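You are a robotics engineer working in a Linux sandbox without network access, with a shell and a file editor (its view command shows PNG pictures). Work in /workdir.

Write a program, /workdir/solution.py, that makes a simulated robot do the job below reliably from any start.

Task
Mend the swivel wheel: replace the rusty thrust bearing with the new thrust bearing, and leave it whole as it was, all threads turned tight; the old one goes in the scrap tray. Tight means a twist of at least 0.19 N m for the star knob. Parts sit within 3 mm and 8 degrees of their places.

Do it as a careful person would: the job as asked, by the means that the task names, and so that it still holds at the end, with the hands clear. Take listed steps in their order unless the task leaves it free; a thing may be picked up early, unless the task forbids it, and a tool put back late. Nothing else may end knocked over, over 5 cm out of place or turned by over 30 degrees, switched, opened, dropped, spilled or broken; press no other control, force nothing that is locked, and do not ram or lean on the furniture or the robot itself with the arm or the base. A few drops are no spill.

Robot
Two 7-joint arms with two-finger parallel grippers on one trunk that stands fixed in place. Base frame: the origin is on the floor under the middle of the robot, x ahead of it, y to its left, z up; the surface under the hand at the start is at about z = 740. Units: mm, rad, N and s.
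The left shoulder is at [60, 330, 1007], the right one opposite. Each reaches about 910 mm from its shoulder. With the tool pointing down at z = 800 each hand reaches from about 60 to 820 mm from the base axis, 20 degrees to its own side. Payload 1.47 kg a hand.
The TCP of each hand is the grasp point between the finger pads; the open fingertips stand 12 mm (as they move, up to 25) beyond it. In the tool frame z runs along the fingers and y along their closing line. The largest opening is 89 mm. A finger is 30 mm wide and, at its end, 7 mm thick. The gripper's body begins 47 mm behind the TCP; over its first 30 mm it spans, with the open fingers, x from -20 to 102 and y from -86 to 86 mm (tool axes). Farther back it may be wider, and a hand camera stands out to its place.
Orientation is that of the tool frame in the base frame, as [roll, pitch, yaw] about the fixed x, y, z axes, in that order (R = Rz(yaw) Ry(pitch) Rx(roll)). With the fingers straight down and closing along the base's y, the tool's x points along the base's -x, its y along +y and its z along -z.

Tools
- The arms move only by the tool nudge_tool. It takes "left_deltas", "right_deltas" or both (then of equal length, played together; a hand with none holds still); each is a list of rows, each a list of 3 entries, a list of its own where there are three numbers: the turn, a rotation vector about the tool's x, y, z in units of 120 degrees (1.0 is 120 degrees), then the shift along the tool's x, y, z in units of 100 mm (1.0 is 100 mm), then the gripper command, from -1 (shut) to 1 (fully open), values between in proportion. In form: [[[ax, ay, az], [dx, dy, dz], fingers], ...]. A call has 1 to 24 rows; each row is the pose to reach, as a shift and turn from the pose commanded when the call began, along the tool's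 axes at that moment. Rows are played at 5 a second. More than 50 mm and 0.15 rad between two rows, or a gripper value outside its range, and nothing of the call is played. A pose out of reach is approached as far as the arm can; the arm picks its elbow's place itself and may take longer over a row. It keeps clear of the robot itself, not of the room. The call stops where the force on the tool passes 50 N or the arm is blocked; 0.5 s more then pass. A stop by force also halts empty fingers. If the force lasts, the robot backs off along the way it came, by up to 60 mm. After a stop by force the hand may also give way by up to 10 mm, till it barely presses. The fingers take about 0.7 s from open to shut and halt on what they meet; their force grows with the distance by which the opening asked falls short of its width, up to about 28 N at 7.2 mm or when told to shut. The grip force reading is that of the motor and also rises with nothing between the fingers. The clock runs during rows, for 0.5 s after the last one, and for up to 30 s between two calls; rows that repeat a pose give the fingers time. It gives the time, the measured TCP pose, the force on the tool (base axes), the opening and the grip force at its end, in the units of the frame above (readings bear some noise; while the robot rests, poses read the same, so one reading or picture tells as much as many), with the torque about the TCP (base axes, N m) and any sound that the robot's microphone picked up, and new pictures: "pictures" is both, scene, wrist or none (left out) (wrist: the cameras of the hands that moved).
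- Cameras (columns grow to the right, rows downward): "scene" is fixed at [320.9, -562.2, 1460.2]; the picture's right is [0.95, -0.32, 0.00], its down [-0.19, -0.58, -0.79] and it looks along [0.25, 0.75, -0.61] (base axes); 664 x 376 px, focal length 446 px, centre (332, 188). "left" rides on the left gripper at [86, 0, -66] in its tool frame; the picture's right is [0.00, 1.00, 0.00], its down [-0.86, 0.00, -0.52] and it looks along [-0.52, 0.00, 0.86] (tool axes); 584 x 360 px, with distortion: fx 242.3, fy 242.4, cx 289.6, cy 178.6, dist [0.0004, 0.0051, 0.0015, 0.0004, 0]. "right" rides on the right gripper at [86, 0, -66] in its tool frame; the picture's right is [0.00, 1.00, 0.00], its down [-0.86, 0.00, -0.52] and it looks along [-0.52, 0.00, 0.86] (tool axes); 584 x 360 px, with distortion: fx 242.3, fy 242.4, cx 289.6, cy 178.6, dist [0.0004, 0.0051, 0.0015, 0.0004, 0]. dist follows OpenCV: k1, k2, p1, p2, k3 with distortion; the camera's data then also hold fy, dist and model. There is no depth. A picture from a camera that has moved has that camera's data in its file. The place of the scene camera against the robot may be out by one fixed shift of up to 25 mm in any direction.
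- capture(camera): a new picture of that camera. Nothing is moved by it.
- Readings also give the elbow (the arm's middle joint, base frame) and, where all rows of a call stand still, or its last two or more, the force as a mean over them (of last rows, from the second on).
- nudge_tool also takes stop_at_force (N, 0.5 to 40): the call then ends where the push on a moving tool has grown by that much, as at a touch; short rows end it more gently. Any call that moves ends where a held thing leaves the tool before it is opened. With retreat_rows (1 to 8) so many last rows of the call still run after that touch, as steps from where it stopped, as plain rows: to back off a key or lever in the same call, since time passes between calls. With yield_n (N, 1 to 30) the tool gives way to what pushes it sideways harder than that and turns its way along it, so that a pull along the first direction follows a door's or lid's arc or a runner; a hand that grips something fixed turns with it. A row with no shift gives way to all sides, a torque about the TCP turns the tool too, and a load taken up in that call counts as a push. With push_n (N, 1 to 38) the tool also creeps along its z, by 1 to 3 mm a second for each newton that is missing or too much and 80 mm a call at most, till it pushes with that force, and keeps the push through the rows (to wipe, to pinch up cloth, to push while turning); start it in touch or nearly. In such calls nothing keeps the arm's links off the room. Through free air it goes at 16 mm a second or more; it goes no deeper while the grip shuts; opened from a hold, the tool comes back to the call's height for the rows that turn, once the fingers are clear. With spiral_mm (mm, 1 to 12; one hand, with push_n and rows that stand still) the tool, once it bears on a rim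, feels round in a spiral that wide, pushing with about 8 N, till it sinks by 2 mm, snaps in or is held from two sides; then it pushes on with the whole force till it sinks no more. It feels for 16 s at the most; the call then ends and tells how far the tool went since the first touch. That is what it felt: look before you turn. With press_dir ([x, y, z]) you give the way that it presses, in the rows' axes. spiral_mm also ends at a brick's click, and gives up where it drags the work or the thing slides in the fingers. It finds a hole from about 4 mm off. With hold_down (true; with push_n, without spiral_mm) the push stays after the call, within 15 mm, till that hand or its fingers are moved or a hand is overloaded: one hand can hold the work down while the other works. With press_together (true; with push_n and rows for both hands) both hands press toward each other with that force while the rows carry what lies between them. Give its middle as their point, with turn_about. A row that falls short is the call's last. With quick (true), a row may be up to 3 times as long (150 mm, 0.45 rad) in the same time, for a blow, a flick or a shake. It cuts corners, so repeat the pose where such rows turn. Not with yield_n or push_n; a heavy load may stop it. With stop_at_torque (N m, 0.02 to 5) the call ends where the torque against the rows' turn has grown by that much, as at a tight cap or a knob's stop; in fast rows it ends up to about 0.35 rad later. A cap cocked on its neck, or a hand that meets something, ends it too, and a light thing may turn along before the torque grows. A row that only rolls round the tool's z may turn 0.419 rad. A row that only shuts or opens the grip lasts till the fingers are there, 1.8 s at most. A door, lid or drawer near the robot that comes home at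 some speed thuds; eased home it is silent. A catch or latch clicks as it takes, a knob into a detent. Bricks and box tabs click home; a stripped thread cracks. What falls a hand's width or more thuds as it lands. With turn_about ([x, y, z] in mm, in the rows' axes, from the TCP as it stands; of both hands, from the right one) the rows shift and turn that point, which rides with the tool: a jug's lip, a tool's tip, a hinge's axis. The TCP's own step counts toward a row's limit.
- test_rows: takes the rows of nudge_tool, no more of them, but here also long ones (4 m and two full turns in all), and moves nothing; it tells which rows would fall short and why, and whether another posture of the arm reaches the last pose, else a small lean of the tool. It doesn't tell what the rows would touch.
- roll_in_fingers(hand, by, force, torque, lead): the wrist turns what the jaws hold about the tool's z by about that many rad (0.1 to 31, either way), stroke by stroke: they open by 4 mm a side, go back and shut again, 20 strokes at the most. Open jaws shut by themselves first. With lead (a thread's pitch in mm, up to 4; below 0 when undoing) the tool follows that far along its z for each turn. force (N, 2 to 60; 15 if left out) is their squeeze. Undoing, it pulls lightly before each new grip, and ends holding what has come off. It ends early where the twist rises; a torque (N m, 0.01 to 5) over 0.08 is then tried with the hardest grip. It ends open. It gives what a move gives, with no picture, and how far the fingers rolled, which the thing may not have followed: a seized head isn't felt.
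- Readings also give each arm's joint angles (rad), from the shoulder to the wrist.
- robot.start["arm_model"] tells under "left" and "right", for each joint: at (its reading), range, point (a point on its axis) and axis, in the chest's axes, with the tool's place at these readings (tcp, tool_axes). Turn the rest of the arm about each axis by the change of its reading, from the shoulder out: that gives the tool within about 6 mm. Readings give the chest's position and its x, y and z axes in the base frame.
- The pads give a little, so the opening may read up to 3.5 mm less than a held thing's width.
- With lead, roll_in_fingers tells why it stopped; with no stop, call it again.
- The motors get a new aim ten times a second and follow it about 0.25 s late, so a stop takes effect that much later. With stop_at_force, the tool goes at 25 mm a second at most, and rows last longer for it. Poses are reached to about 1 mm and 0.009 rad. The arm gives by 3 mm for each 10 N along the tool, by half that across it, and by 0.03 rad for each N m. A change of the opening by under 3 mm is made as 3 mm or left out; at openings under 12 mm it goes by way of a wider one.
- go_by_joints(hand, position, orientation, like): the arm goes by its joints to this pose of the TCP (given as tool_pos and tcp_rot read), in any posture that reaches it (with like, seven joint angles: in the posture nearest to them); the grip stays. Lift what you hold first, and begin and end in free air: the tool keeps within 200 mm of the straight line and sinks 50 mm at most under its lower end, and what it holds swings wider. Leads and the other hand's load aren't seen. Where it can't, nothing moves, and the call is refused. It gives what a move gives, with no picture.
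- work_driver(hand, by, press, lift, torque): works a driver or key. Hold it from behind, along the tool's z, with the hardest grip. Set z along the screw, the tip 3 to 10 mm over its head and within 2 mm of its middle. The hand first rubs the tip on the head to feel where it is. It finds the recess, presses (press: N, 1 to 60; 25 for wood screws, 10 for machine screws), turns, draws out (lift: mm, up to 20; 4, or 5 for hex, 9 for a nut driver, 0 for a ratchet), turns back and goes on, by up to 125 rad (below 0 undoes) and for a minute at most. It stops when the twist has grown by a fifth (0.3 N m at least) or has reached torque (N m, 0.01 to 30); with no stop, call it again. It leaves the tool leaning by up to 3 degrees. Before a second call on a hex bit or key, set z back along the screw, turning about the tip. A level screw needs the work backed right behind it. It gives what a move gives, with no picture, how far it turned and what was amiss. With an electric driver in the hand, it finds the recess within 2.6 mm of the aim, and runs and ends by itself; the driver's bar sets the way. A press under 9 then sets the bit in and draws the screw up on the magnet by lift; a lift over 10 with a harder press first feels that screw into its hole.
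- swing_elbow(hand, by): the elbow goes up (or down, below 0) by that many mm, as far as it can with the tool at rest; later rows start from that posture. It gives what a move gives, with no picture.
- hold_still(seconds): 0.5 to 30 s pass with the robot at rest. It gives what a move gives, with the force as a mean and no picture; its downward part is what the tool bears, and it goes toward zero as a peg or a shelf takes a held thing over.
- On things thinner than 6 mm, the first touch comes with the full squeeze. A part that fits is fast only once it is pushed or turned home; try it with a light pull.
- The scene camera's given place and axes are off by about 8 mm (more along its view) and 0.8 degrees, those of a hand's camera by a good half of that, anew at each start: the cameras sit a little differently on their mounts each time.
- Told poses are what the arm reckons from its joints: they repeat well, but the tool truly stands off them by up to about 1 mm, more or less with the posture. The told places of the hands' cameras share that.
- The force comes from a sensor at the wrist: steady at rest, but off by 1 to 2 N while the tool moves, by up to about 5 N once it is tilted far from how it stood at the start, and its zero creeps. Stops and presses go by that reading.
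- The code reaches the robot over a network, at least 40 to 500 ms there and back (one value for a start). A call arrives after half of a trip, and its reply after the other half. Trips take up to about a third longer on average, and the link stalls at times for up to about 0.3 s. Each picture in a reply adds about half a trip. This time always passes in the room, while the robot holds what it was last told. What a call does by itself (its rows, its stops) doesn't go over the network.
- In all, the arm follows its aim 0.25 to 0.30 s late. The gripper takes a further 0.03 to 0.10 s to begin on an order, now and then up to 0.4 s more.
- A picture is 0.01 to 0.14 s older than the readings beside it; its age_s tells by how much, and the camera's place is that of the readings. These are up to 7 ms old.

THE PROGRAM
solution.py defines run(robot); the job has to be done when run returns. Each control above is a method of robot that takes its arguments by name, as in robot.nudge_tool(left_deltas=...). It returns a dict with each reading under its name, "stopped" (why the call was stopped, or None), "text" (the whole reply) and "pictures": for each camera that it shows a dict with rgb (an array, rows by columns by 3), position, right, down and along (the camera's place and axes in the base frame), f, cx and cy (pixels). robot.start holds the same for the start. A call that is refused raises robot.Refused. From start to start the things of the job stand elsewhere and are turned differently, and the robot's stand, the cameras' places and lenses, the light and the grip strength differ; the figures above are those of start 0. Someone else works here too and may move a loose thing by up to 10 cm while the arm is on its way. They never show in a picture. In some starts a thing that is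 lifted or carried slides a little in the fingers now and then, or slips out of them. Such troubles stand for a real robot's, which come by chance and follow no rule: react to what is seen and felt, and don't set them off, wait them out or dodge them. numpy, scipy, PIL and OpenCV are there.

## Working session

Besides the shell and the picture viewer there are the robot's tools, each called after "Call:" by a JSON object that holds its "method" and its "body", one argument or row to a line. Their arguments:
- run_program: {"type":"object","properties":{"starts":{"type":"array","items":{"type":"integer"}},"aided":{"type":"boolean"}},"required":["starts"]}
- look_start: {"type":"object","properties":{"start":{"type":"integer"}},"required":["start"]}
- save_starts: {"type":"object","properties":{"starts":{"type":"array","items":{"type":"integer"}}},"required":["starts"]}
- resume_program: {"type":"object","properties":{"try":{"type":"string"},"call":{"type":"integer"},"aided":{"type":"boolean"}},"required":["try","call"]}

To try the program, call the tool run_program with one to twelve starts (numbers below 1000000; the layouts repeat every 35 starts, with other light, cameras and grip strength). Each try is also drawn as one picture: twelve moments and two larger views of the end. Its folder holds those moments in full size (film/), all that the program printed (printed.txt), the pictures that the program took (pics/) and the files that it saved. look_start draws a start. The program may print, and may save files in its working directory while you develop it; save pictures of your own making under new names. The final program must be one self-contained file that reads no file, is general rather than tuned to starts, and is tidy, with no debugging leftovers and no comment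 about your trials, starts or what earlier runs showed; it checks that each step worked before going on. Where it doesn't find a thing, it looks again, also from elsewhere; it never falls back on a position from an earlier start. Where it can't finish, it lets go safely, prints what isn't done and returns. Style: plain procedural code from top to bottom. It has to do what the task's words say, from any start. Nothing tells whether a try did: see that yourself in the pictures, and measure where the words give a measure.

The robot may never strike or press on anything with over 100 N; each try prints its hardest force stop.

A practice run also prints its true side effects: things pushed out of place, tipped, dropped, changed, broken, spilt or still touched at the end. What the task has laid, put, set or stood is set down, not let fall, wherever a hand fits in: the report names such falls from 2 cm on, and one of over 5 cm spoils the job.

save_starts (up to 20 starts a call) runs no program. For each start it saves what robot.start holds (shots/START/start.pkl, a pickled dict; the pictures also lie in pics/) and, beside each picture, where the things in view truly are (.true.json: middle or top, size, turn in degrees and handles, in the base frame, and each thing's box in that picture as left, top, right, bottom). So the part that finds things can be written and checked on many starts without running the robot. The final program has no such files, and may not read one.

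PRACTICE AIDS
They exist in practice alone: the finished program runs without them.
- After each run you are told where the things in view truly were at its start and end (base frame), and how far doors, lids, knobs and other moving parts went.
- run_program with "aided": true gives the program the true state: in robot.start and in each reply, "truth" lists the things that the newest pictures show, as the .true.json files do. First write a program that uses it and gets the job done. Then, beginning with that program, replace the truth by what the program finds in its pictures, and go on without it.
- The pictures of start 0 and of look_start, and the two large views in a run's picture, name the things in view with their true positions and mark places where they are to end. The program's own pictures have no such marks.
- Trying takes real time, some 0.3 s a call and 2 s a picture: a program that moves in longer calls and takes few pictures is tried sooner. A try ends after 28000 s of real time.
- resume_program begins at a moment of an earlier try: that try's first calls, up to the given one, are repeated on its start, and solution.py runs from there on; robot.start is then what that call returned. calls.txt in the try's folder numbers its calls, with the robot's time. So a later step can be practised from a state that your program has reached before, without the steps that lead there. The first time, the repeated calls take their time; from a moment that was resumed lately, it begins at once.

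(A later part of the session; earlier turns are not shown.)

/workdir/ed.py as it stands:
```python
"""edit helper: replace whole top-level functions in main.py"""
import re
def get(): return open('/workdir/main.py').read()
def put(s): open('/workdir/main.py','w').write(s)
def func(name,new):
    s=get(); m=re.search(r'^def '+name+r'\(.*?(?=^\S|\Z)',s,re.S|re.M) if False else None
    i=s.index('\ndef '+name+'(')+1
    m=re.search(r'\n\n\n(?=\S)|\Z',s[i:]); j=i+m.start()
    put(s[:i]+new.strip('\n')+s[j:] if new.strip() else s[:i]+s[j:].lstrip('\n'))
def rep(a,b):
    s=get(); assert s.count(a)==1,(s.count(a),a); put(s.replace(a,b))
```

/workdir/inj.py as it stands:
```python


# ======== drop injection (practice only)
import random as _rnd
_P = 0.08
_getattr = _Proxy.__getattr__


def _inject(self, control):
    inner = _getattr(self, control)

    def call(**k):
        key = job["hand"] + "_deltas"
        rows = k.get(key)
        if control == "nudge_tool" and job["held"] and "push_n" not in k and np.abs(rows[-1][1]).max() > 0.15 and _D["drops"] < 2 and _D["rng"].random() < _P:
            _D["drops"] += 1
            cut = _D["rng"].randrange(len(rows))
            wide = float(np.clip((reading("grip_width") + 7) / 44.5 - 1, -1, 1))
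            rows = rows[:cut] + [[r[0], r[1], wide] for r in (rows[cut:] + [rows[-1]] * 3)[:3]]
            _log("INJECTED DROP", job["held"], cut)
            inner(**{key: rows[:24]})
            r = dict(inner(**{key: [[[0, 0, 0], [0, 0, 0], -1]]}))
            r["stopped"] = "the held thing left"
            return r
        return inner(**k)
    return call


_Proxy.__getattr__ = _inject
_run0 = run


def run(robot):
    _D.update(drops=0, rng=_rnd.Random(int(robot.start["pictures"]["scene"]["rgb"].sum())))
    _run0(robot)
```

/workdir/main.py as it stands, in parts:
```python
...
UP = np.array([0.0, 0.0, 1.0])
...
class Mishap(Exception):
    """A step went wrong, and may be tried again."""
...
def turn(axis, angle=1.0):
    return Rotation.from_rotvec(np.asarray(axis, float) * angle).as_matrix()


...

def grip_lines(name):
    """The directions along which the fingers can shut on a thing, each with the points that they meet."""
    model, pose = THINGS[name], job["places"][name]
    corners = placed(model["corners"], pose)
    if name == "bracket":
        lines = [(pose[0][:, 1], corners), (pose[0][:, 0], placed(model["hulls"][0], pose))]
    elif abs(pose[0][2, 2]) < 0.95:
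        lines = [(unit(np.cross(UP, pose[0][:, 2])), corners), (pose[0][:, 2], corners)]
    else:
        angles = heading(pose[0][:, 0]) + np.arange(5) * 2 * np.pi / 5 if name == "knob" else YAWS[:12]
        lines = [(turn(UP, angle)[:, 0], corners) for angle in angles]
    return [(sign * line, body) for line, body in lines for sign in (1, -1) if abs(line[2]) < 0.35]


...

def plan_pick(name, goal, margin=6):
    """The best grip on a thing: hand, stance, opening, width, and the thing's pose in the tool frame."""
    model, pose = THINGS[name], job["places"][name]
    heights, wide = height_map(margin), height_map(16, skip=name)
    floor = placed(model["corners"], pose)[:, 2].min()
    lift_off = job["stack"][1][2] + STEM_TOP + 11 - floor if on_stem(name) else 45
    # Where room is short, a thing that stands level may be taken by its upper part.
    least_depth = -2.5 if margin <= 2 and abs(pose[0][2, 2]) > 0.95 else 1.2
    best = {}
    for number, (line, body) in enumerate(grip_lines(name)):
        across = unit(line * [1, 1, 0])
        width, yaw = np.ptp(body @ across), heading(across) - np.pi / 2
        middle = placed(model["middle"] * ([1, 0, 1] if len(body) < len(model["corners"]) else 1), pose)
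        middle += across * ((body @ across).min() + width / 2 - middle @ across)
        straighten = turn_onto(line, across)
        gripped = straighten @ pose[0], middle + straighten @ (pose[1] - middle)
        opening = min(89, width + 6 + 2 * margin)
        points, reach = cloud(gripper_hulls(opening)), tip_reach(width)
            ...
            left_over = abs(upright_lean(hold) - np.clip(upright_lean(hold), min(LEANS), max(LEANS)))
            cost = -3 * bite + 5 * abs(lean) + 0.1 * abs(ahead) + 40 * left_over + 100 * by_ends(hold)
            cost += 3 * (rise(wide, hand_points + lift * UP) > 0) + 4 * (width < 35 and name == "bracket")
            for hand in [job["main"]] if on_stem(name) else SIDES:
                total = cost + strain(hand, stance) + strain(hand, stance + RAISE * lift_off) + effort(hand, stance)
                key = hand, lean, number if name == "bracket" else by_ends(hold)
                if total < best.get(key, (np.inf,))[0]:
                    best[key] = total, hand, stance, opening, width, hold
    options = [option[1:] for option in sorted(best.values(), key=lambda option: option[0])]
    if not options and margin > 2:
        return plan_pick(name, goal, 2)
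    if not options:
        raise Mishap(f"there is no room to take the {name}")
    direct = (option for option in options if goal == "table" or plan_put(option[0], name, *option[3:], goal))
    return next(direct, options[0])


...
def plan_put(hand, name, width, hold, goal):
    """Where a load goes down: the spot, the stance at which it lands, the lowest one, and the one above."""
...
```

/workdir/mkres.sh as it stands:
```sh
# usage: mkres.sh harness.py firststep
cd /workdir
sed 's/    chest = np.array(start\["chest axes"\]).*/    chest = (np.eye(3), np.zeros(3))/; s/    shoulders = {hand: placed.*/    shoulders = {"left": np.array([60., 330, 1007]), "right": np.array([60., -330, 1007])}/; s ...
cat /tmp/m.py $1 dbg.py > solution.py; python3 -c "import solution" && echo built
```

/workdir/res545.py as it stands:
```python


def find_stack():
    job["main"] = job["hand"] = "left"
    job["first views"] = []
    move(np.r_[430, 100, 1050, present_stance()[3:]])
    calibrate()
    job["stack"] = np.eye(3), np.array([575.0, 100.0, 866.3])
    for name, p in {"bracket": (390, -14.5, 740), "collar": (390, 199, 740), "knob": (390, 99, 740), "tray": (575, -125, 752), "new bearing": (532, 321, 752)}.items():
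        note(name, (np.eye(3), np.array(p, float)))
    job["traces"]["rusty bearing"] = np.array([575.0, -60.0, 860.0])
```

```bash
cd /workdir && python3 - <<'EOF'
from ed import *
rep('''def grip_lines(name):
    """The directions along which the fingers can shut on a thing, each with the points that they meet."""''',
'''def grip_lines(name, skews):
    """The directions along which the fingers can shut on a thing, each with the points that they meet."""''')
rep('''    return [(sign * line, body) for line, body in lines for sign in (1, -1) if abs(line[2]) < 0.35]
''', '''    return [(sign * turn(UP, skew) @ line, body) for line, body in lines if abs(line[2]) < 0.35
            for sign in (1, -1) for skew in skews]
''')
rep('''def plan_pick(name, goal, margin=6):
    """The best grip on a thing: hand, stance, opening, width, and the thing's pose in the tool frame."""''',
'''def grips(name, margin, skews):
    """The grips on a thing, the best first: hand, stance, opening, width, and the thing's pose in the tool frame."""''')
rep("enumerate(grip_lines(name))", "enumerate(grip_lines(name, skews))")
rep('''    options = [option[1:] for option in sorted(best.values(), key=lambda option: option[0])]
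    if not options and margin > 2:
        return plan_pick(name, goal, 2)
    if not options:
        raise Mishap(f"there is no room to take the {name}")
    direct = (option for option in options if goal == "table" or plan_put(option[0], name, *option[3:], goal))
    return next(direct, options[0])
''', '''    return [option[1:] for option in sorted(best.values(), key=lambda option: option[0])]


def plan_pick(name, goal):
    """The best grip that leads to the goal; where room is short, one with less to spare, or a little askew."""
    for margin, skews in ((6, [0]), (2, [0]), (2, [-0.15, 0.15]), (2, [-0.3, 0.3]), (2, [-0.45, 0.45])):
        options = grips(name, margin, skews)
        if options:
            direct = (option for option in options if goal == "table" or plan_put(option[0], name, *option[3:], goal))
            return next(direct, options[0])
    raise Mishap(f"there is no room to take the {name}")
''')
EOF
awk 'length>120' main.py; export OMP_NUM_THREADS=1; python3 sim3.py 5 26 59 78 89 92 | cut -c1-170;  time timeout 500 python3 sim3.py 100 400 | cut -c1-110
```

```text
 5 575.0 -50.0 rusty bearing [ -46. -142.] [-0.6  0.4  0.7] 2 ['rus:r[528 -192 793 y302 l-0.30]', '>tr[582 -288 785 y300 l-1.05]']
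 26 575.0 100.0 bracket [-181.   69.] [-1. -0.  0.] 6 ['bra:l[403 167 772 y18 l-0.78]', '>ta[402 198 781 y15 l-1.05]']
FAIL 59 675.0 100.0 rusty bearing [ 56. -34.] [0.6 0.  0.8] 20 ['!there is no room to take t', '!there is no room to take t']
 78 625.0 0.0 bracket [-73. -33.] [ 0.7 -0.7  0. ] 6 ['bra:r[543 -21 778 y144 l-0.60]', '>ta[429 111 773 y150 l-1.05]']
 89 575.0 100.0 rusty bearing [   6. -129.] [-0.5  0.9  0. ] 4 ['rus:l[583 -36 786 y110 l0.15]', '>ta[314 146 768 y105 l0.70]']
FAIL 92 575.0 50.0 rusty bearing [  -1. -143.] [-0.6  0.   0.8] 20 ['!there is no room to take t', '!there is no room to take t']
bad 2 of 6 [59, 92]
FAIL 114 625.0 50.0 rusty bearing [   5. -143.] [-0.5 -0.2  0.9] 20 ['!there is no room to take t', '!there is
FAIL 119 575.0 50.0 new bearing [-60. -83.] [0.  0.6 0.8] 20 ['!there is no room to take t', '!there is no roo
FAIL 193 675.0 150.0 rusty bearing [ 74. -56.] [0.6 0.8 0. ] 20 ['!there is no room to take t', '!there is no 
FAIL 232 675.0 150.0 rusty bearing [  21. -124.] [0. 0. 1.] 57 ['rus:r[695 30 780 y105 l0.15]', 'OOR[695 30 86
FAIL 249 625.0 50.0 new bearing [ 61. -26.] [0. 0. 1.] 20 ['!there is no room to take t', '!there is no room t
FAIL 263 575.0 -50.0 bracket [44. 42.] [0. 0. 1.] 55 ['bra:r[618 -9 791 y237 l0.30]', 'OOR[618 -9 895 y237 l0.
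FAIL 378 675.0 150.0 rusty bearing [  -2. -126.] [ 0.9 -0.2  0.4] 20 ['!there is no room to take t', '!there i
bad 7 of 300 [114, 119, 193, 232, 249, 263, 378]
real	4m26.384s
user	8m43.849s
sys	0m1.446s
```

```bash
cd /workdir; cp main.py main_v10.py; bash mkres.sh res545.py 3:4
```

```text
built
```

Call:
{"method": "resume_program", "body": {
  "try": "033_start545",
  "call": 105,
  "aided": true
}}

```text
start 545: the program ran to its end; ended at 515 s after 55 calls; force stops 0; side effects: none; picture: runs/036_start545/film.png
truly, at the start (base frame, mm): new thrust bearing middle [532.0, 321.0, 758.0], turned -149.0 degrees; swivel bracket middle [575.0, 115.0, 898.0], turned -90.0 degrees; height collar middle [575.0, 100.0, 925.0], turned -90.0 degrees; star knob middle [575.0, 100.0, 945.0], turned -90.0 degrees; rusty thrust bearing middle [575.0, 100.0, 871.0], turned -90.0 degrees; scrap top [575.0, -125.0, 756.0], turned -90.0 degrees; swivel wheel fork middle [575.0, 68.0, 848.0], turned -90.0 degrees; scrap tray middle [575.0, -125.0, 766.0], turned -90.0 degrees
truly, at the end (base frame, mm): new thrust bearing middle [532.0, 321.0, 758.0], turned -149.0 degrees; swivel bracket middle [390.0, 0.0, 761.0], turned -90.0 degrees; height collar middle [390.0, 199.0, 746.0], turned -90.0 degrees; star knob middle [390.0, 99.0, 753.0], turned 33.0 degrees; rusty thrust bearing middle [575.0, -125.0, 762.0], turned -169.0 degrees; scrap top [575.0, -125.0, 756.0], turned -90.0 degrees
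The new bearing is in, the knob is tight, and the rusty bearing is in the tray.
```

```bash
cd /workdir && grep -vE "^ *[0-9]+ +[0-9.]+ +\. |TEXT" runs/036_start545/log.txt | cut -c1-170 | sed -n '8,60p'
```

```text
  7  411.6 transfer ('rusty bearing', 'tray')
  7  411.6   find ('rusty bearing',)
 11  422.5     = note rusty bearing at [574.5 -57.7 773.1] tilt 90 ERR [ 4.5 -4.7  1.1] ttilt 58 [0.55] (0.0s)
 11  422.5     = accept rusty bearing True x1 share 0.55 col 0.70  (0.0s)
 16  433.5     = note rusty bearing at [570.4 -52.1 774.1] tilt 121 ERR [0.4 0.9 2.1] ttilt 58 [0.45, 0.71] (0.0s)
 16  433.5     = accept rusty bearing True x2 share 0.71 col 0.74  (0.0s)
 16  433.5   pick ('rusty bearing', 'tray')
 16  433.5     = plan_pick rusty bearing left [570.4 -47.2 799.3 y-90 l-0.30] w 39.3 () (0.0s)
 18  438.4     = note rusty bearing at [569.9 -52.8 773.1] tilt 59 ERR [-0.1  0.2  1.1] ttilt 58 [0.75] (0.0s)
 18  438.4     = plan_pick rusty bearing left [570.2 -48.0 793.1 y-93 l-0.30] w 39.3 () (0.1s)
 23  449.2     = measure_hold rusty bearing [0.66, 0.65, 0.66] mid [-10.6   0.2  18.3] up -1.33 at [570.3 -52.8 812.6] tilt 58 ERR [0.3 0.2 0.6] ttilt 58 (0.1s)
 23  449.2   put ('rusty bearing', 'tray')
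 29  459.3     = measure_hold rusty bearing [0.82, 0.82, 0.82] mid [-10.1   0.2  18. ] up -1.33 at [310.4 160.4 797.7] tilt 16 ERR [-0.6 -0.6  0.7] ttilt 16 (0.1s)
 32  466.0     let_go 
 32  466.0       = note rusty bearing at [310.3 160.4 751.9] tilt 16 ERR [-0.7 -0.6  0.9] ttilt 16 [] (0.0s)
 35  471.2     = note rusty bearing at [309.4 160.3 747.2] tilt 0 ERR [-0.6 -0.7  1.2] ttilt 0 [0.84] (0.0s)
 35  471.2   pick ('rusty bearing', 'tray')
 35  471.2     = plan_pick rusty bearing left [309.4 165.2 771.2 y-90 l-0.30] w 39.4 () (0.9s)
 37  476.6     = note rusty bearing at [309.7 160.8 747.3] tilt 0 ERR [-0.3 -0.2  1.3] ttilt 0 [0.85] (0.0s)
 37  476.6     = plan_pick rusty bearing left [309.7 165.7 771.3 y-90 l-0.30] w 39.4 () (0.9s)
 42  487.7     = measure_hold rusty bearing [0.76, 0.74, 0.77] mid [-11.    0.2  20.9] up -0.30 at [309.8 161.5 787.2] tilt 0 ERR [0.8 0.5 1.2] ttilt 0 (0.1s)
 42  487.7   put ('rusty bearing', 'tray')
 45  494.0     = measure_hold rusty bearing [0.75, 0.76, 0.76] mid [-11.    0.1  20.9] up -0.30 at [ 574.6 -124.6  805.2] tilt 0 ERR [0.6 0.4 1.2] ttilt 0 (0.1s)
 45  494.0     = note tray at [ 575.9 -124.3  764.6] tilt 0 ERR [ 0.9  0.7 -1.4] ttilt 0 [0.79] (0.0s)
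 48  499.7     let_go 
 48  499.7       = note rusty bearing at [ 575.8 -124.1  763.1] tilt 0 ERR [0.8 0.9 1.1] ttilt 0 [] (0.0s)
 51  505.0     = note tray at [ 575.9 -124.2  764.3] tilt 0 ERR [ 0.9  0.8 -1.7] ttilt 0 [0.82] (0.0s)
 52  506.3     = note rusty bearing at [ 574.7 -125.   760.5] tilt 0 ERR [-0.3 -0.  -1.5] ttilt 0 [0.59] (0.0s)
 52  506.3 withdraw 
```

```bash
cd /workdir; sed -i 's/^_P = 0.08/_P = 0.13/; s/_D\["drops"\] < 2/_D["drops"] < 3/' inj.py && cat main.py dbg.py inj.py > solution.py && python3 -c "import solution" && cat sm.sh
```

```text
# summary of a run's log: bash sm.sh RUNDIR
grep -v ' \. ' $1/log.txt | grep -v 'let_go\|plan_pick [a-z ]* \(left\|right\)\|fingers rolled' | sed -E 's/ +/ /g; s/\([0-9.]+s\)//; s/np.float64//; s/measure_hold/H/; s/accept/A/; s/ bearing//; s/at \[[^]]*\] //' | cut -c1-${2:-150}
```

Call:
{"method": "run_program", "body": {
  "starts": [584,585,586,587,588,589,590,591,592,593,594,580],
  "aided": true
}}

```text
start 584: the program ran to its end; ended at 1274 s after 496 calls; force stops 0; side effects: none; picture: runs/037_start584/film.png
truly, at the start (base frame, mm): new thrust bearing middle [551.0, 193.0, 758.0], turned 16.0 degrees; swivel bracket middle [625.0, 65.0, 898.0], turned -90.0 degrees; height collar middle [625.0, 50.0, 925.0], turned -90.0 degrees; star knob middle [625.0, 50.0, 945.0], turned -90.0 degrees; rusty thrust bearing middle [625.0, 50.0, 871.0], turned -90.0 degrees; scrap top [625.0, -175.0, 756.0], turned -90.0 degrees
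truly, at the end (base frame, mm): new thrust bearing middle [625.0, 51.0, 871.0], turned 15.0 degrees; swivel bracket middle [492.0, 195.0, 767.0], turned 141.0 degrees; height collar middle [441.0, -40.0, 746.0], turned -105.0 degrees; star knob middle [441.0, 59.0, 753.0], turned 39.0 degrees; rusty thrust bearing middle [624.0, -177.0, 762.0], turned -135.0 degrees; scrap top [625.0, -175.0, 756.0], turned -90.0 degrees
Trying again: the bracket slipped out of the fingers.
Trying again: the new bearing slipped out of the fingers.
Trying again: the bracket slipped out of the fingers.
Trying again: the fingers missed the bracket.
Trying again: the fingers missed the bracket.
Trying again: the fingers missed the bracket.
Trying again: the fingers missed the bracket.
Trying again: the fingers missed the bracket.
Trying again: the fingers missed the bracket.
Trying again: the fingers missed the bracket.
Trying again: the fingers missed the bracket.
Trying again: the fingers missed the bracket.
Trying again: the fingers missed the bracket.
Trying again: the fingers missed the bracket.
Trying again: the fingers missed the bracket.
Trying again: the fingers missed the bracket.
Stopped: the bracket couldn't be brought to the stem. Not done: bracket to the stem, collar to the stem, knob to the stem, tightening the knob.

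start 585: the program ran to its end; ended at 877 s after 297 calls; force stops 1, the hardest at 50 N; side effects: none; picture: runs/037_start585/film.png
truly, at the start (base frame, mm): new thrust bearing middle [516.0, 136.0, 758.0], turned 69.0 degrees; swivel bracket middle [625.0, 15.0, 898.0], turned -90.0 degrees; height collar middle [625.0, 0.0, 925.0], turned -90.0 degrees; star knob middle [625.0, 0.0, 945.0], turned -90.0 degrees; rusty thrust bearing middle [625.0, 0.0, 871.0], turned -90.0 degrees; scrap top [625.0, -225.0, 756.0], turned -90.0 degrees
truly, at the end (base frame, mm): new thrust bearing middle [625.0, 0.0, 871.0], turned 67.0 degrees; swivel bracket middle [625.0, 14.0, 898.0], turned -91.0 degrees; height collar middle [625.0, 0.0, 925.0], turned -92.0 degrees; star knob middle [625.0, 0.0, 945.0], turned 59.0 degrees; rusty thrust bearing middle [629.0, -222.0, 762.0], turned -120.0 degrees; scrap top [625.0, -225.0, 756.0], turned -90.0 degrees
Trying again: the knob slipped out of the fingers.
Trying again: the knob slipped out of the fingers.
Trying again: the knob slipped out of the fingers.
The new bearing is in, the knob is tight, and the rusty bearing is in the tray.

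start 586: the program ran to its end; ended at 1053 s after 384 calls; force stops 0; side effects: none; picture: runs/037_start586/film.png
truly, at the start (base frame, mm): new thrust bearing middle [641.0, 297.0, 758.0], turned 144.0 degrees; swivel bracket middle [625.0, 115.0, 898.0], turned -90.0 degrees; height collar middle [625.0, 100.0, 925.0], turned -90.0 degrees; star knob middle [625.0, 100.0, 945.0], turned -90.0 degrees; rusty thrust bearing middle [625.0, 100.0, 871.0], turned -90.0 degrees; scrap top [625.0, -125.0, 756.0], turned -90.0 degrees
truly, at the end (base frame, mm): new thrust bearing middle [625.0, 100.0, 871.0], turned 139.0 degrees; swivel bracket middle [625.0, 114.0, 898.0], turned -90.0 degrees; height collar middle [625.0, 100.0, 925.0], turned -78.0 degrees; star knob middle [625.0, 100.0, 945.0], turned 78.0 degrees; rusty thrust bearing middle [622.0, -128.0, 762.0], turned -105.0 degrees; scrap top [625.0, -125.0, 756.0], turned -90.0 degrees
Trying again: the knob slipped out of the fingers.
Trying again: the collar slipped out of the fingers.
Trying again: the knob slipped out of the fingers.
Trying again: there is no room to take the knob.
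The new bearing is in, the knob is tight, and the rusty bearing is in the tray.

start 587: the program ran to its end; ended at 791 s after 257 calls; force stops 0; side effects: none; picture: runs/037_start587/film.png
truly, at the start (base frame, mm): new thrust bearing middle [592.0, 174.0, 758.0], turned 0.0 degrees; swivel bracket middle [675.0, 115.0, 898.0], turned -90.0 degrees; height collar middle [675.0, 100.0, 925.0], turned -90.0 degrees; star knob middle [675.0, 100.0, 945.0], turned -90.0 degrees; rusty thrust bearing middle [675.0, 100.0, 871.0], turned -90.0 degrees; scrap top [675.0, -125.0, 756.0], turned -90.0 degrees
truly, at the end (base frame, mm): new thrust bearing middle [675.0, 100.0, 871.0], turned -2.0 degrees; swivel bracket middle [675.0, 114.0, 898.0], turned -91.0 degrees; height collar middle [675.0, 100.0, 925.0], turned -89.0 degrees; star knob middle [675.0, 100.0, 945.0], turned 151.0 degrees; rusty thrust bearing middle [672.0, -125.0, 762.0], turned -135.0 degrees; scrap top [675.0, -125.0, 756.0], turned -90.0 degrees
Trying again: the bracket slipped out of the fingers.
Trying again: the bracket slipped out of the fingers.
The new bearing is in, the knob is tight, and the rusty bearing is in the tray.

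start 588: the program ran to its end; ended at 804 s after 277 calls; force stops 0; side effects: none; picture: runs/037_start588/film.png
truly, at the start (base frame, mm): new thrust bearing middle [569.0, 201.0, 758.0], turned -143.0 degrees; swivel bracket middle [575.0, 65.0, 898.0], turned -90.0 degrees; height collar middle [575.0, 50.0, 925.0], turned -90.0 degrees; star knob middle [575.0, 50.0, 945.0], turned -90.0 degrees; rusty thrust bearing middle [575.0, 50.0, 871.0], turned -90.0 degrees; scrap top [575.0, -175.0, 756.0], turned -90.0 degrees; swivel wheel fork middle [575.0, 18.0, 848.0], turned -90.0 degrees; scrap tray middle [575.0, -175.0, 766.0], turned -90.0 degrees
truly, at the end (base frame, mm): new thrust bearing middle [575.0, 50.0, 871.0], turned -142.0 degrees; swivel bracket middle [575.0, 64.0, 898.0], turned -90.0 degrees; height collar middle [575.0, 50.0, 925.0], turned -65.0 degrees; star knob middle [575.0, 50.0, 945.0], turned 108.0 degrees; rusty thrust bearing middle [573.0, -177.0, 762.0], turned -104.0 degrees; scrap top [575.0, -175.0, 756.0], turned -90.0 degrees
Trying again: the knob slipped out of the fingers.
Trying again: the collar slipped out of the fingers.
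Trying again: the collar slipped out of the fingers.
Trying again: the fingers missed the collar.
The new bearing is in, the knob is tight, and the rusty bearing is in the tray.

start 589: the program ran to its end; ended at 756 s after 253 calls; force stops 0; side effects: none; picture: runs/037_start589/film.png
truly, at the start (base frame, mm): new thrust bearing middle [606.0, 25.0, 758.0], turned 175.0 degrees; swivel bracket middle [575.0, -35.0, 898.0], turned -90.0 degrees; height collar middle [575.0, -50.0, 925.0], turned -90.0 degrees; star knob middle [575.0, -50.0, 945.0], turned -90.0 degrees; rusty thrust bearing middle [575.0, -50.0, 871.0], turned -90.0 degrees; scrap top [575.0, -275.0, 756.0], turned -90.0 degrees; swivel wheel fork middle [575.0, -82.0, 848.0], turned -90.0 degrees
truly, at the end (base frame, mm): new thrust bearing middle [576.0, -50.0, 871.0], turned 174.0 degrees; swivel bracket middle [576.0, -35.0, 898.0], turned -91.0 degrees; height collar middle [575.0, -50.0, 925.0], turned -98.0 degrees; star knob middle [575.0, -50.0, 945.0], turned -121.0 degrees; rusty thrust bearing middle [577.0, -272.0, 762.0], turned -180.0 degrees; scrap top [575.0, -275.0, 756.0], turned -90.0 degrees
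Trying again: the collar slipped out of the fingers.
Trying again: the collar slipped out of the fingers.
The new bearing is in, the knob is tight, and the rusty bearing is in the tray.

start 590: the program ran to its end; ended at 792 s after 247 calls; force stops 0; side effects: none; picture: runs/037_start590/film.png
truly, at the start (base frame, mm): new thrust bearing middle [502.0, 268.0, 758.0], turned 10.0 degrees; swivel bracket middle [575.0, 115.0, 898.0], turned -90.0 degrees; height collar middle [575.0, 100.0, 925.0], turned -90.0 degrees; star knob middle [575.0, 100.0, 945.0], turned -90.0 degrees; rusty thrust bearing middle [575.0, 100.0, 871.0], turned -90.0 degrees; scrap top [575.0, -125.0, 756.0], turned -90.0 degrees; swivel wheel fork middle [575.0, 68.0, 848.0], turned -90.0 degrees
truly, at the end (base frame, mm): new thrust bearing middle [575.0, 100.0, 871.0], turned 11.0 degrees; swivel bracket middle [575.0, 114.0, 898.0], turned -90.0 degrees; height collar middle [575.0, 100.0, 925.0], turned -96.0 degrees; star knob middle [575.0, 100.0, 945.0], turned -66.0 degrees; rusty thrust bearing middle [573.0, -127.0, 762.0], turned -135.0 degrees; scrap top [575.0, -125.0, 756.0], turned -90.0 degrees
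Trying again: the knob slipped out of the fingers.
Trying again: the collar slipped out of the fingers.
Trying again: the bracket slipped out of the fingers.
The new bearing is in, the knob is tight, and the rusty bearing is in the tray.

start 591: the program ran to its end; ended at 1947 s after 900 calls; force stops 0; side effects: ca knob on the floor; picture: runs/037_start591/film.png
truly, at the start (base frame, mm): new thrust bearing middle [562.0, 160.0, 758.0], turned 37.0 degrees; swivel bracket middle [625.0, 15.0, 898.0], turned -90.0 degrees; height collar middle [625.0, 0.0, 925.0], turned -90.0 degrees; star knob middle [625.0, 0.0, 945.0], turned -90.0 degrees; rusty thrust bearing middle [625.0, 0.0, 871.0], turned -90.0 degrees; scrap top [625.0, -225.0, 756.0], turned -90.0 degrees; swivel wheel fork middle [625.0, -32.0, 848.0], turned -90.0 degrees
truly, at the end (base frame, mm): new thrust bearing middle [562.0, 160.0, 758.0], turned 37.0 degrees; swivel bracket middle [448.0, -98.0, 759.0], turned -61.0 degrees; height collar middle [487.0, 21.0, 746.0], turned -89.0 degrees; rusty thrust bearing middle [625.0, 1.0, 871.0], turned -90.0 degrees; scrap top [625.0, -225.0, 756.0], turned -90.0 degrees
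Trying again: the collar slipped out of the fingers.
Trying again: the bracket slipped out of the fingers.
Trying again: the fingers missed the bracket.
Trying again: the bracket doesn't stay in one place.
Trying again: the bracket doesn't stay in one place.
Trying again: the bracket doesn't stay in one place.
Trying again: the bracket doesn't stay in one place.
Trying again: the bracket doesn't stay in one place.
Trying again: the bracket doesn't stay in one place.
Trying again: the bracket doesn't stay in one place.
Trying again: the bracket doesn't stay in one place.
Trying again: the bracket doesn't stay in one place.
Trying again: the bracket doesn't stay in one place.
Trying again: the bracket doesn't stay in one place.
Stopped: the bracket couldn't be brought to the table. Not done: bracket to the table, rusty bearing to the tray, new bearing to the stem, bracket to the stem, collar to the stem, knob to the stem, tightening the knob.

start 592: the program ran to its end; ended at 972 s after 333 calls; force stops 0; side effects: none; picture: runs/037_start592/film.png
truly, at the start (base frame, mm): new thrust bearing middle [651.0, 217.0, 758.0], turned -84.0 degrees; swivel bracket middle [625.0, 115.0, 898.0], turned -90.0 degrees; height collar middle [625.0, 100.0, 925.0], turned -90.0 degrees; star knob middle [625.0, 100.0, 945.0], turned -90.0 degrees; rusty thrust bearing middle [625.0, 100.0, 871.0], turned -90.0 degrees; scrap top [625.0, -125.0, 756.0], turned -90.0 degrees; swivel wheel fork middle [625.0, 68.0, 848.0], turned -90.0 degrees
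truly, at the end (base frame, mm): new thrust bearing middle [625.0, 100.0, 871.0], turned -48.0 degrees; swivel bracket middle [625.0, 115.0, 898.0], turned -91.0 degrees; height collar middle [625.0, 100.0, 925.0], turned -109.0 degrees; star knob middle [625.0, 100.0, 945.0], turned 143.0 degrees; rusty thrust bearing middle [621.0, -129.0, 762.0], turned 31.0 degrees; scrap top [625.0, -125.0, 756.0], turned -90.0 degrees
Trying again: the collar slipped out of the fingers.
Trying again: the bracket slipped out of the fingers.
Trying again: the bracket slipped out of the fingers.
The new bearing is in, the knob is tight, and the rusty bearing is in the tray.

start 593: the program ran to its end; ended at 810 s after 285 calls; force stops 0; side effects: none; picture: runs/037_start593/film.png
truly, at the start (base frame, mm): new thrust bearing middle [472.0, 151.0, 758.0], turned -169.0 degrees; swivel bracket middle [575.0, 65.0, 898.0], turned -90.0 degrees; height collar middle [575.0, 50.0, 925.0], turned -90.0 degrees; star knob middle [575.0, 50.0, 945.0], turned -90.0 degrees; rusty thrust bearing middle [575.0, 50.0, 871.0], turned -90.0 degrees; scrap top [575.0, -175.0, 756.0], turned -90.0 degrees; swivel wheel fork middle [575.0, 18.0, 848.0], turned -90.0 degrees; scrap tray middle [575.0, -175.0, 766.0], turned -90.0 degrees
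truly, at the end (base frame, mm): new thrust bearing middle [575.0, 50.0, 871.0], turned -159.0 degrees; swivel bracket middle [575.0, 64.0, 898.0], turned -90.0 degrees; height collar middle [575.0, 50.0, 925.0], turned -102.0 degrees; star knob middle [575.0, 50.0, 945.0], turned -109.0 degrees; rusty thrust bearing middle [573.0, -178.0, 762.0], turned 75.0 degrees; scrap top [575.0, -175.0, 756.0], turned -90.0 degrees
Trying again: the knob slipped out of the fingers.
Trying again: the knob slipped out of the fingers.
Trying again: the collar slipped out of the fingers.
The new bearing is in, the knob is tight, and the rusty bearing is in the tray.

start 594: the program ran to its end; ended at 783 s after 274 calls; force stops 0; side effects: none; picture: runs/037_start594/film.png
truly, at the start (base frame, mm): new thrust bearing middle [614.0, 175.0, 758.0], turned 106.0 degrees; swivel bracket middle [575.0, 115.0, 898.0], turned -90.0 degrees; height collar middle [575.0, 100.0, 925.0], turned -90.0 degrees; star knob middle [575.0, 100.0, 945.0], turned -90.0 degrees; rusty thrust bearing middle [575.0, 100.0, 871.0], turned -90.0 degrees; scrap top [575.0, -125.0, 756.0], turned -90.0 degrees
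truly, at the end (base frame, mm): new thrust bearing middle [575.0, 100.0, 871.0], turned 105.0 degrees; swivel bracket middle [575.0, 114.0, 898.0], turned -91.0 degrees; height collar middle [575.0, 100.0, 925.0], turned -87.0 degrees; star knob middle [575.0, 100.0, 945.0], turned -69.0 degrees; rusty thrust bearing middle [575.0, -126.0, 762.0], turned -60.0 degrees; scrap top [575.0, -125.0, 756.0], turned -90.0 degrees
Trying again: the knob slipped out of the fingers.
Trying again: the bracket slipped out of the fingers.
Trying again: the rusty bearing slipped out of the fingers.
The new bearing is in, the knob is tight, and the rusty bearing is in the tray.

start 580: the program ran to its end; ended at 1010 s after 371 calls; force stops 0; side effects: ca bearing on the floor; picture: runs/037_start580/film.png
truly, at the start (base frame, mm): new thrust bearing middle [532.0, 321.0, 758.0], turned -149.0 degrees; swivel bracket middle [575.0, 115.0, 898.0], turned -90.0 degrees; height collar middle [575.0, 100.0, 925.0], turned -90.0 degrees; star knob middle [575.0, 100.0, 945.0], turned -90.0 degrees; rusty thrust bearing middle [575.0, 100.0, 871.0], turned -90.0 degrees; scrap top [575.0, -125.0, 756.0], turned -90.0 degrees
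truly, at the end (base frame, mm): swivel bracket middle [388.0, 196.0, 761.0], turned -120.0 degrees; star knob middle [390.0, 101.0, 753.0], turned 37.0 degrees; rusty thrust bearing middle [574.0, -128.0, 762.0], turned -105.0 degrees; scrap top [575.0, -125.0, 756.0], turned -90.0 degrees
Trying again: the bracket slipped out of the fingers.
Trying again: the new bearing slipped out of the fingers.
Stopped: the new bearing isn't to be seen. Not done: new bearing to the stem, bracket to the stem, collar to the stem, knob to the stem, tightening the knob.
```

```bash
cd /workdir; cmp main.py main_v10.py; L=runs/037_start584/log.txt; n=$(grep -n "INJECTED" $L | tail -1 | cut -d: -f1); tail -n +$n $L | grep -v TEXT | sed -E 's/ q \[[^]]*\]//; s/ +/ /g; s/\([0-9.]+s\)//' | cut -c1-170 | grep -vE "^ ?[0-9]+ [0-9.]+ \. . +[0-9]+ (\{'pictures|\[)" | head -44
```

```text
171 504.0 INJECTED DROP bracket 8
173 508.8 !! put the bracket slipped out of the fingers
173 508.8 back_off 
173 508.8 let_go 
175 512.0 . l 5 {'stop_at_force': 10} [589.3 88.0 1013.2 y183 l0.00] w 43.6 F [-0.1 0.3 0. ] Tz 0.01 
175 512.0 find ('bracket',)
177 516.2 = accept bracket False x1 share 0.16 col 0.00 at [640. 52.6 899. ] tilt 0 ERR [ 135. -134.4 132. ] ttilt 167 
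182 524.2 = accept bracket False x1 share 0.41 col 0.22 at [509.8 175. 762. ] tilt 180 ERR [ 4.8 -12. -5. ] ttilt 167 
186 531.2 = accept bracket False x1 share 0.35 col 0.00 at [625. 18.4 893.1] tilt 90 ERR [ 120. -168.6 126.1] ttilt 167 
189 536.6 = accept bracket False x1 share 0.16 col 0.00 at [639.8 52.8 899. ] tilt 0 ERR [ 134.8 -134.2 132. ] ttilt 167 
193 545.1 = accept bracket False x1 share 0.40 col 0.29 at [507. 178.6 768.1] tilt 90 ERR [ 2. -8.4 1.1] ttilt 167 
197 553.6 = accept bracket False x1 share 0.37 col 0.24 at [511.5 183.2 768. ] tilt 90 ERR [ 6.5 -3.8 1. ] ttilt 167 
208 574.2 = accept bracket False x1 share 0.47 col 0.23 at [515.3 176.2 761.3] tilt 0 ERR [ 10.3 -10.8 -5.7] ttilt 167 
214 590.7 = accept bracket False x1 share 0.48 col 0.26 at [516. 175.7 761.8] tilt 180 ERR [ 11. -11.3 -5.2] ttilt 167 
223 606.5 = accept bracket False x1 share 0.38 col 0.20 at [510.2 192.4 780.2] tilt 90 ERR [ 5.2 5.4 13.2] ttilt 167 
225 611.6 = accept bracket False x1 share 0.13 col 0.00 at [607.6 58.6 899. ] tilt 0 ERR [ 102.6 -128.4 132. ] ttilt 167 
229 618.2 = accept bracket False x1 share 0.41 col 0.15 at [514.3 175.3 761.6] tilt 180 ERR [ 9.3 -11.7 -5.4] ttilt 167 
233 626.0 = accept bracket False x1 share 0.39 col 0.00 at [625.2 20.3 893.1] tilt 90 ERR [ 120.2 -166.7 126.1] ttilt 167 
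236 631.1 = accept bracket False x1 share 0.16 col 0.00 at [640.2 53.1 899. ] tilt 0 ERR [ 135.2 -133.9 132. ] ttilt 167 
241 639.1 = accept bracket False x1 share 0.40 col 0.28 at [507.2 178.7 768.2] tilt 90 ERR [ 2.2 -8.3 1.2] ttilt 167 
245 646.8 = accept bracket False x1 share 0.39 col 0.25 at [508.2 178.5 768.1] tilt 90 ERR [ 3.2 -8.5 1.1] ttilt 167 
259 672.2 = accept bracket False x1 share 0.44 col 0.24 at [514.8 176.6 761.5] tilt 0 ERR [ 9.8 -10.4 -5.5] ttilt 167 
266 689.9 = accept bracket False x1 share 0.47 col 0.19 at [515.1 175.4 761.5] tilt 0 ERR [ 10.1 -11.6 -5.5] ttilt 167 
276 710.0 = note bracket at [509. 180.5 762.1] tilt 0 ERR [ 4. -6.5 -4.9] ttilt 167 [0.39, 0.44, 0.47, 0.58] 
276 710.0 = accept bracket True x1 share 0.58 col 0.70 
278 715.5 = note bracket at [511.3 179.1 767.6] tilt 167 ERR [ 6.3 -7.9 0.6] ttilt 167 [0.43, 0.88] 
278 715.5 = accept bracket True x2 share 0.88 col 0.50 
278 715.5 pick ('bracket', 'stem')
278 715.5 = plan_pick bracket left [507.6 191.1 775.0 y-127 l0.60] w 66.4 () 
281 728.3 = note bracket at [511.2 178.7 767.8] tilt 167 ERR [ 6.2 -8.3 0.8] ttilt 167 [0.77] 
281 728.3 = plan_pick bracket left [507.5 190.7 775.0 y-127 l0.60] w 66.4 () 
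283 732.6 . l 10 {'stop_at_force': 7} [507.5 190.6 775.2 y233 l0.60] w 84.7 F [0. 0.4 0.2] Tz 0.03 
284 734.5 !! pick the fingers missed the bracket
284 734.5 back_off 
284 734.5 let_go 
286 738.9 . l 10 {'stop_at_force': 10} [508.0 190.7 824.7 y233 l0.60] w 73.7 F [-0.1 0.6 0.4] Tz 0.04 
286 738.9 find ('bracket',)
290 744.9 = accept bracket False x1 share 0.44 col 0.27 at [506.7 179. 768. ] tilt 90 ERR [ 2.7 -8. 1. ] ttilt 167 
292 748.1 = note bracket at [506.2 181.5 767.8] tilt 90 ERR [ 2.2 -5.5 0.8] ttilt 167 [0.44, 0.49] 
292 748.1 = accept bracket True x1 share 0.49 col 0.35 
294 753.3 = note bracket at [510.2 179.7 767.9] tilt 167 ERR [ 6.2 -7.3 0.9] ttilt 167 [0.39, 0.8] 
294 753.3 = accept bracket True x2 share 0.80 col 0.36 
294 753.3 pick ('bracket', 'stem')
294 753.3 = plan_pick bracket left [506.5 191.7 775.0 y-127 l0.60] w 66.2 () 
```

```bash
cd /workdir && L=runs/037_start585/log.txt; n=$(grep -n "STOP" $L | grep -v "as much as was asked\|come off\|twist at the wrist\|held thing" | head -1 | cut -d: -f1); echo line $n; sed -n "$((n-14)),$((n+8))p" $L | grep -v TEXT | sed -E 's/ q \[[^]]*\]//; s/ +/ /g; s/\([0-9.]+s\)//' | cut -c1-230
```

```text
line 75
 39 250.7 . r roll_in_fingers 0 {'hand': 'right', 'by': -31, 'force': 25, 'torque': 0.8, 'lead': -1.75} [624.6 -0.4 987.4 y380 l0.00] w 45.6 F [ 0. 0.1 -0.4] Tz 0.01 STOP it has come off its thread and is still held 
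 40 252.6 . r 6 {'stop_at_force': 8} [624.3 0.0 993.1 y380 l0.00] w 45.6 F [ 0.3 -0.2 -0.2] Tz 0.01 
 41 254.0 . r 3 {'stop_at_force': 10} [624.8 -0.3 1003.4 y380 l0.00] w 45.6 F [ 0.2 -0.1 -0.3] Tz 0.00 
 42 254.9 . r 1 {'pictures': 'wrist'} [624.8 -0.4 1003.0 y380 l0.00] w 45.6 F [ 0.2 0. -0.3] Tz 0.00 
 42 254.9 = measure_hold knob [0.77, 0.85, 0.83] mid [ 0.3 0.4 19.8] up 0.00 at [625.1 -0.9 977. ] tilt 0 ERR [ 0.1 -0.9 1. ] ttilt 1 
 42 254.9 put ('knob', 'table')
 43 257.4 . r 2 [592.0 -1.0 995.2 y377 l-0.00] w 45.6 F [ 0.2 0. -0.1] Tz 0.01 
 44 259.7 . r 8 [441.2 0.3 825.7 y360 l0.01] w 45.6 F [0.2 0.1 0. ] Tz 0.01 
 45 260.6 . r 1 {'pictures': 'wrist'} [441.3 0.6 825.6 y360 l0.01] w 45.6 F [ 0.1 0.3 -0.3] Tz 0.01 
 45 260.6 = measure_hold knob [0.77, 0.86, 0.83] mid [ 0.3 0.5 19.8] up 0.00 at [440.2 0.5 799.7] tilt 0 ERR [-0.8 -0.5 1.7] ttilt 1 
 46 262.8 . r 1 [440.1 -1.1 819.9 y360 l0.01] w 45.6 F [ 0.2 0. -0.2] Tz 0.01 
 46 262.8 INJECTED DROP knob 1
 47 264.3 . r 4 [440.2 -0.4 803.4 y360 l-0.00] w 52.0 F [ 0.3 0.1 -0.7] Tz 0.02 
 48 265.6 . r 1 [440.9 -0.2 805.1 y360 l0.00] w 0.0 F [ 0. -0.7 3.9] Tz 0.01 STOP stopped in row 1 (right hand): the force on the tool passed its limit at 50 N (the readings are from after the stop); the commanded pose is now the 
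 48 265.6 !! put the knob slipped out of the fingers
 48 265.6 back_off 
 48 265.6 let_go 
 49 266.9 . r 1 [441.4 -0.8 804.2 y360 l0.00] w 43.5 F [ 0.2 -0.1 0.1] Tz 0.01 
 50 268.6 . r 5 {'stop_at_force': 10} [441.0 -0.5 824.0 y360 l-0.01] w 43.5 F [0. 0.1 0.1] Tz 0.01 
 50 268.6 find ('knob',)
 51 270.3 . r 3 [403.0 1.1 887.6 y360 l0.01] w 43.5 F [0.1 0.1 0.1] Tz 0.01 
 52 271.2 . r 1 {'pictures': 'wrist'} [403.0 1.2 887.4 y360 l0.01] w 43.5 F [-0.1 -0.1 0.1] Tz 0.01 
```

```bash
cd /workdir && L=runs/037_start591/log.txt; n=$(grep -n "INJECTED" $L | tail -1 | cut -d: -f1); tail -n +$n $L | grep -v TEXT | sed -E 's/ q \[[^]]*\]//; s/ +/ /g; s/\([0-9.]+s\)//' | cut -c1-160 | grep -vE "^ ?[0-9]+ [0-9.]+ \. . +[0-9]+ (\{'pictures|\[)" | head -70
```

```text
 80 332.5 INJECTED DROP bracket 1
 82 335.6 !! put the bracket slipped out of the fingers
 82 335.6 back_off 
 82 335.6 let_go 
 84 338.7 . r 5 {'stop_at_force': 10} [589.8 -4.5 1016.6 y177 l-0.16] w 44.1 F [0.2 0.2 0.1] Tz 0.00 
 84 338.7 find ('bracket',)
 86 343.6 = accept bracket False x1 share 0.10 col 0.00 at [625.1 -14.7 900.8] tilt 0 ERR [234.1 -38.7 141.8] ttilt 90 
 91 352.5 = note bracket at [391.6 29.8 769. ] tilt 90 ERR [ 0.6 5.8 10. ] ttilt 90 [0.1, 0.15, 0.11, 0.91] 
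 91 352.5 = accept bracket True x1 share 0.91 col 0.70 
 93 358.2 = note bracket at [391.4 29. 770. ] tilt 90 ERR [ 0.4 5. 11. ] ttilt 90 [0.77] 
 93 358.2 = accept bracket True x2 share 0.77 col 0.68 
 93 358.2 pick ('bracket', 'table')
 93 358.2 = plan_pick bracket left [388.8 28.0 779.3 y-156 l-0.45] w 64.8 () 
 94 365.3 calibrate left
 95 367.3 . l go_by_joints 0 {'hand': 'left', 'position': [340.0, 160.0, 1100.0], 'orientation': [-3.141592653589793, -0.5999999999999999, -2.941592653589793], 
100 372.9 = calibrate [ 77. 5.2 -60.5] 
104 382.9 = note bracket at [390.1 27.8 768.8] tilt 90 ERR [-0.9 3.8 9.8] ttilt 90 [0.77] 
104 382.9 = plan_pick bracket left [396.7 30.9 782.6 y-156 l-0.45] w 64.8 () 
104 382.9 = plan_pick bracket left [396.7 30.9 782.6 y-156 l-0.45] w 64.8 () 
106 385.0 = note bracket at [390.1 27.9 768.4] tilt 90 ERR [-0.9 3.9 9.4] ttilt 90 [0.8] 
106 385.0 = plan_pick bracket left [396.7 31.0 782.6 y-156 l-0.45] w 64.8 () 
108 388.9 . l 10 {'stop_at_force': 7} [396.3 30.7 782.1 y204 l-0.46] w 82.8 F [-0.3 0.3 0.4] Tz -0.04 
109 390.8 !! pick the fingers missed the bracket
109 390.8 back_off 
109 390.8 let_go 
111 395.6 . l 9 {'stop_at_force': 10} [396.5 31.1 825.8 y203 l-0.46] w 71.7 F [0. 0.4 0.1] Tz -0.04 
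111 395.6 find ('bracket',)
113 403.1 . l go_by_joints 0 {'hand': 'left', 'position': [300.0, 400.0, 1150.0], 'orientation': [-3.141592653589793, 0.0, -2.3415926535897933], 'like': [0.5, -
118 413.3 = note bracket at [390. 29.3 768.7] tilt 90 ERR [-1. 4.3 9.7] ttilt 90 [0.89] 
118 413.3 = accept bracket True x1 share 0.89 col 0.50 
120 418.3 = note bracket at [389.5 29.1 768. ] tilt 90 ERR [-1.5 4.1 9. ] ttilt 90 [0.9] 
120 418.3 = accept bracket True x2 share 0.90 col 0.53 
120 418.3 pick ('bracket', 'table')
120 418.3 = plan_pick bracket left [386.5 27.9 777.3 y-156 l-0.60] w 64.8 () 
123 425.8 = note bracket at [389.6 28.5 768.7] tilt 90 ERR [-1.4 3.5 9.7] ttilt 90 [0.74] 
123 425.8 = plan_pick bracket left [386.6 27.3 777.3 y-156 l-0.60] w 64.8 () 
125 429.8 . l 10 {'stop_at_force': 7} [386.8 26.9 777.4 y204 l-0.60] w 82.5 F [-0.1 0.3 0.1] Tz -0.03 
127 434.2 . l 9 {'stop_at_force': 10} [386.7 27.2 817.3 y204 l-0.60] w 61.2 F [-0.1 0.4 -2.6] Tz -0.04 
128 435.2 = measure_hold bracket [0.26, 0.28, 0.29] mid [-6.4 0.8 22.1] up -2.17 at [390. 27.3 795.7] tilt 90 ERR [-1. 1.3 -3.3] ttilt 90 
128 435.2 put ('bracket', 'table')
131 439.8 = measure_hold bracket [0.36, 0.34, 0.34] mid [-8.5 0.9 23.3] up -2.17 at [433.5 -99.1 819.2] tilt 64 ERR [-3.5 4.9 -5.8] ttilt 64 
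133 443.5 . l 7 {'stop_at_force': 4} [426.0 -106.7 805.3 y210 l-1.05] w 61.2 F [ 0.1 0.4 -2.3] Tz -0.04 
134 446.2 . l 10 {'stop_at_force': 3} [425.2 -107.4 791.1 y210 l-1.05] w 61.2 F [ 0.2 0.2 -2.8] Tz -0.02 
134 446.2 let_go 
134 446.2 = note bracket at [432.2 -99.3 770.5] tilt 64 ERR [-3.8 4.7 -5.5] ttilt 64 [] 
136 450.1 . l 10 {'stop_at_force': 10} [425.4 -107.1 836.0 y210 l-1.05] w 75.6 F [0.1 0.2 0.2] Tz -0.02 
137 451.1 = note bracket at [445.5 -94.7 767.9] tilt 90 ERR [-2.5 3.3 8.9] ttilt 90 [0.85] 
137 451.1 = accept bracket True x1 share 0.85 col 0.68 
137 451.1 pick ('bracket', 'table')
137 451.1 = plan_pick bracket left [449.9 -92.1 776.7 y-152 l0.60] w 64.8 () 
140 456.9 = accept bracket False x1 share 0.00 col 0.00 at [ 429.5 -110.7 769.8] tilt 90 ERR [-18.5 -12.7 10.8] ttilt 90 
140 456.9 find ('bracket',)
145 463.7 = note bracket at [445.9 -94.2 768.4] tilt 90 ERR [-2.1 3.8 9.4] ttilt 90 [0.0, 0.84] 
145 463.7 = accept bracket True x1 share 0.84 col 0.52 
147 468.7 = note bracket at [445.7 -94.2 768.1] tilt 90 ERR [-2.3 3.8 9.1] ttilt 90 [0.81] 
147 468.7 = accept bracket True x2 share 0.81 col 0.53 
147 468.7 = plan_pick bracket left [454.9 -88.9 769.0 y-151 l0.45] w 64.8 () 
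147 468.7 = plan_pick bracket left [454.9 -88.9 769.0 y-151 l0.45] w 64.8 () 
151 477.0 = accept bracket False x1 share 0.00 col 0.00 at [ 429.7 -110.2 769.8] tilt 90 ERR [-18.3 -12.2 10.8] ttilt 90 
151 477.0 find ('bracket',)
156 483.5 = note bracket at [446.3 -94. 768.4] tilt 90 ERR [-1.7 4. 9.4] ttilt 90 [0.0, 0.8] 
156 483.5 = accept bracket True x1 share 0.80 col 0.51 
158 488.4 = note bracket at [445.8 -94.1 768.2] tilt 90 ERR [-2.2 3.9 9.2] ttilt 90 [0.79] 
158 488.4 = accept bracket True x2 share 0.79 col 0.53 
158 488.4 = plan_pick bracket left [450.3 -91.5 776.7 y-151 l0.60] w 64.8 () 
158 488.4 = plan_pick bracket left [450.3 -91.5 776.7 y-151 l0.60] w 64.8 () 
161 496.1 = accept bracket False x1 share 0.00 col 0.00 at [ 429.8 -110.1 769.8] tilt 90 ERR [-18.2 -12.1 10.8] ttilt 90 
161 496.1 find ('bracket',)
166 503.1 = note bracket at [446.1 -94.5 768.3] tilt 90 ERR [-1.9 3.5 9.3] ttilt 90 [0.0, 0.82] 
166 503.1 = accept bracket True x1 share 0.82 col 0.52 
```

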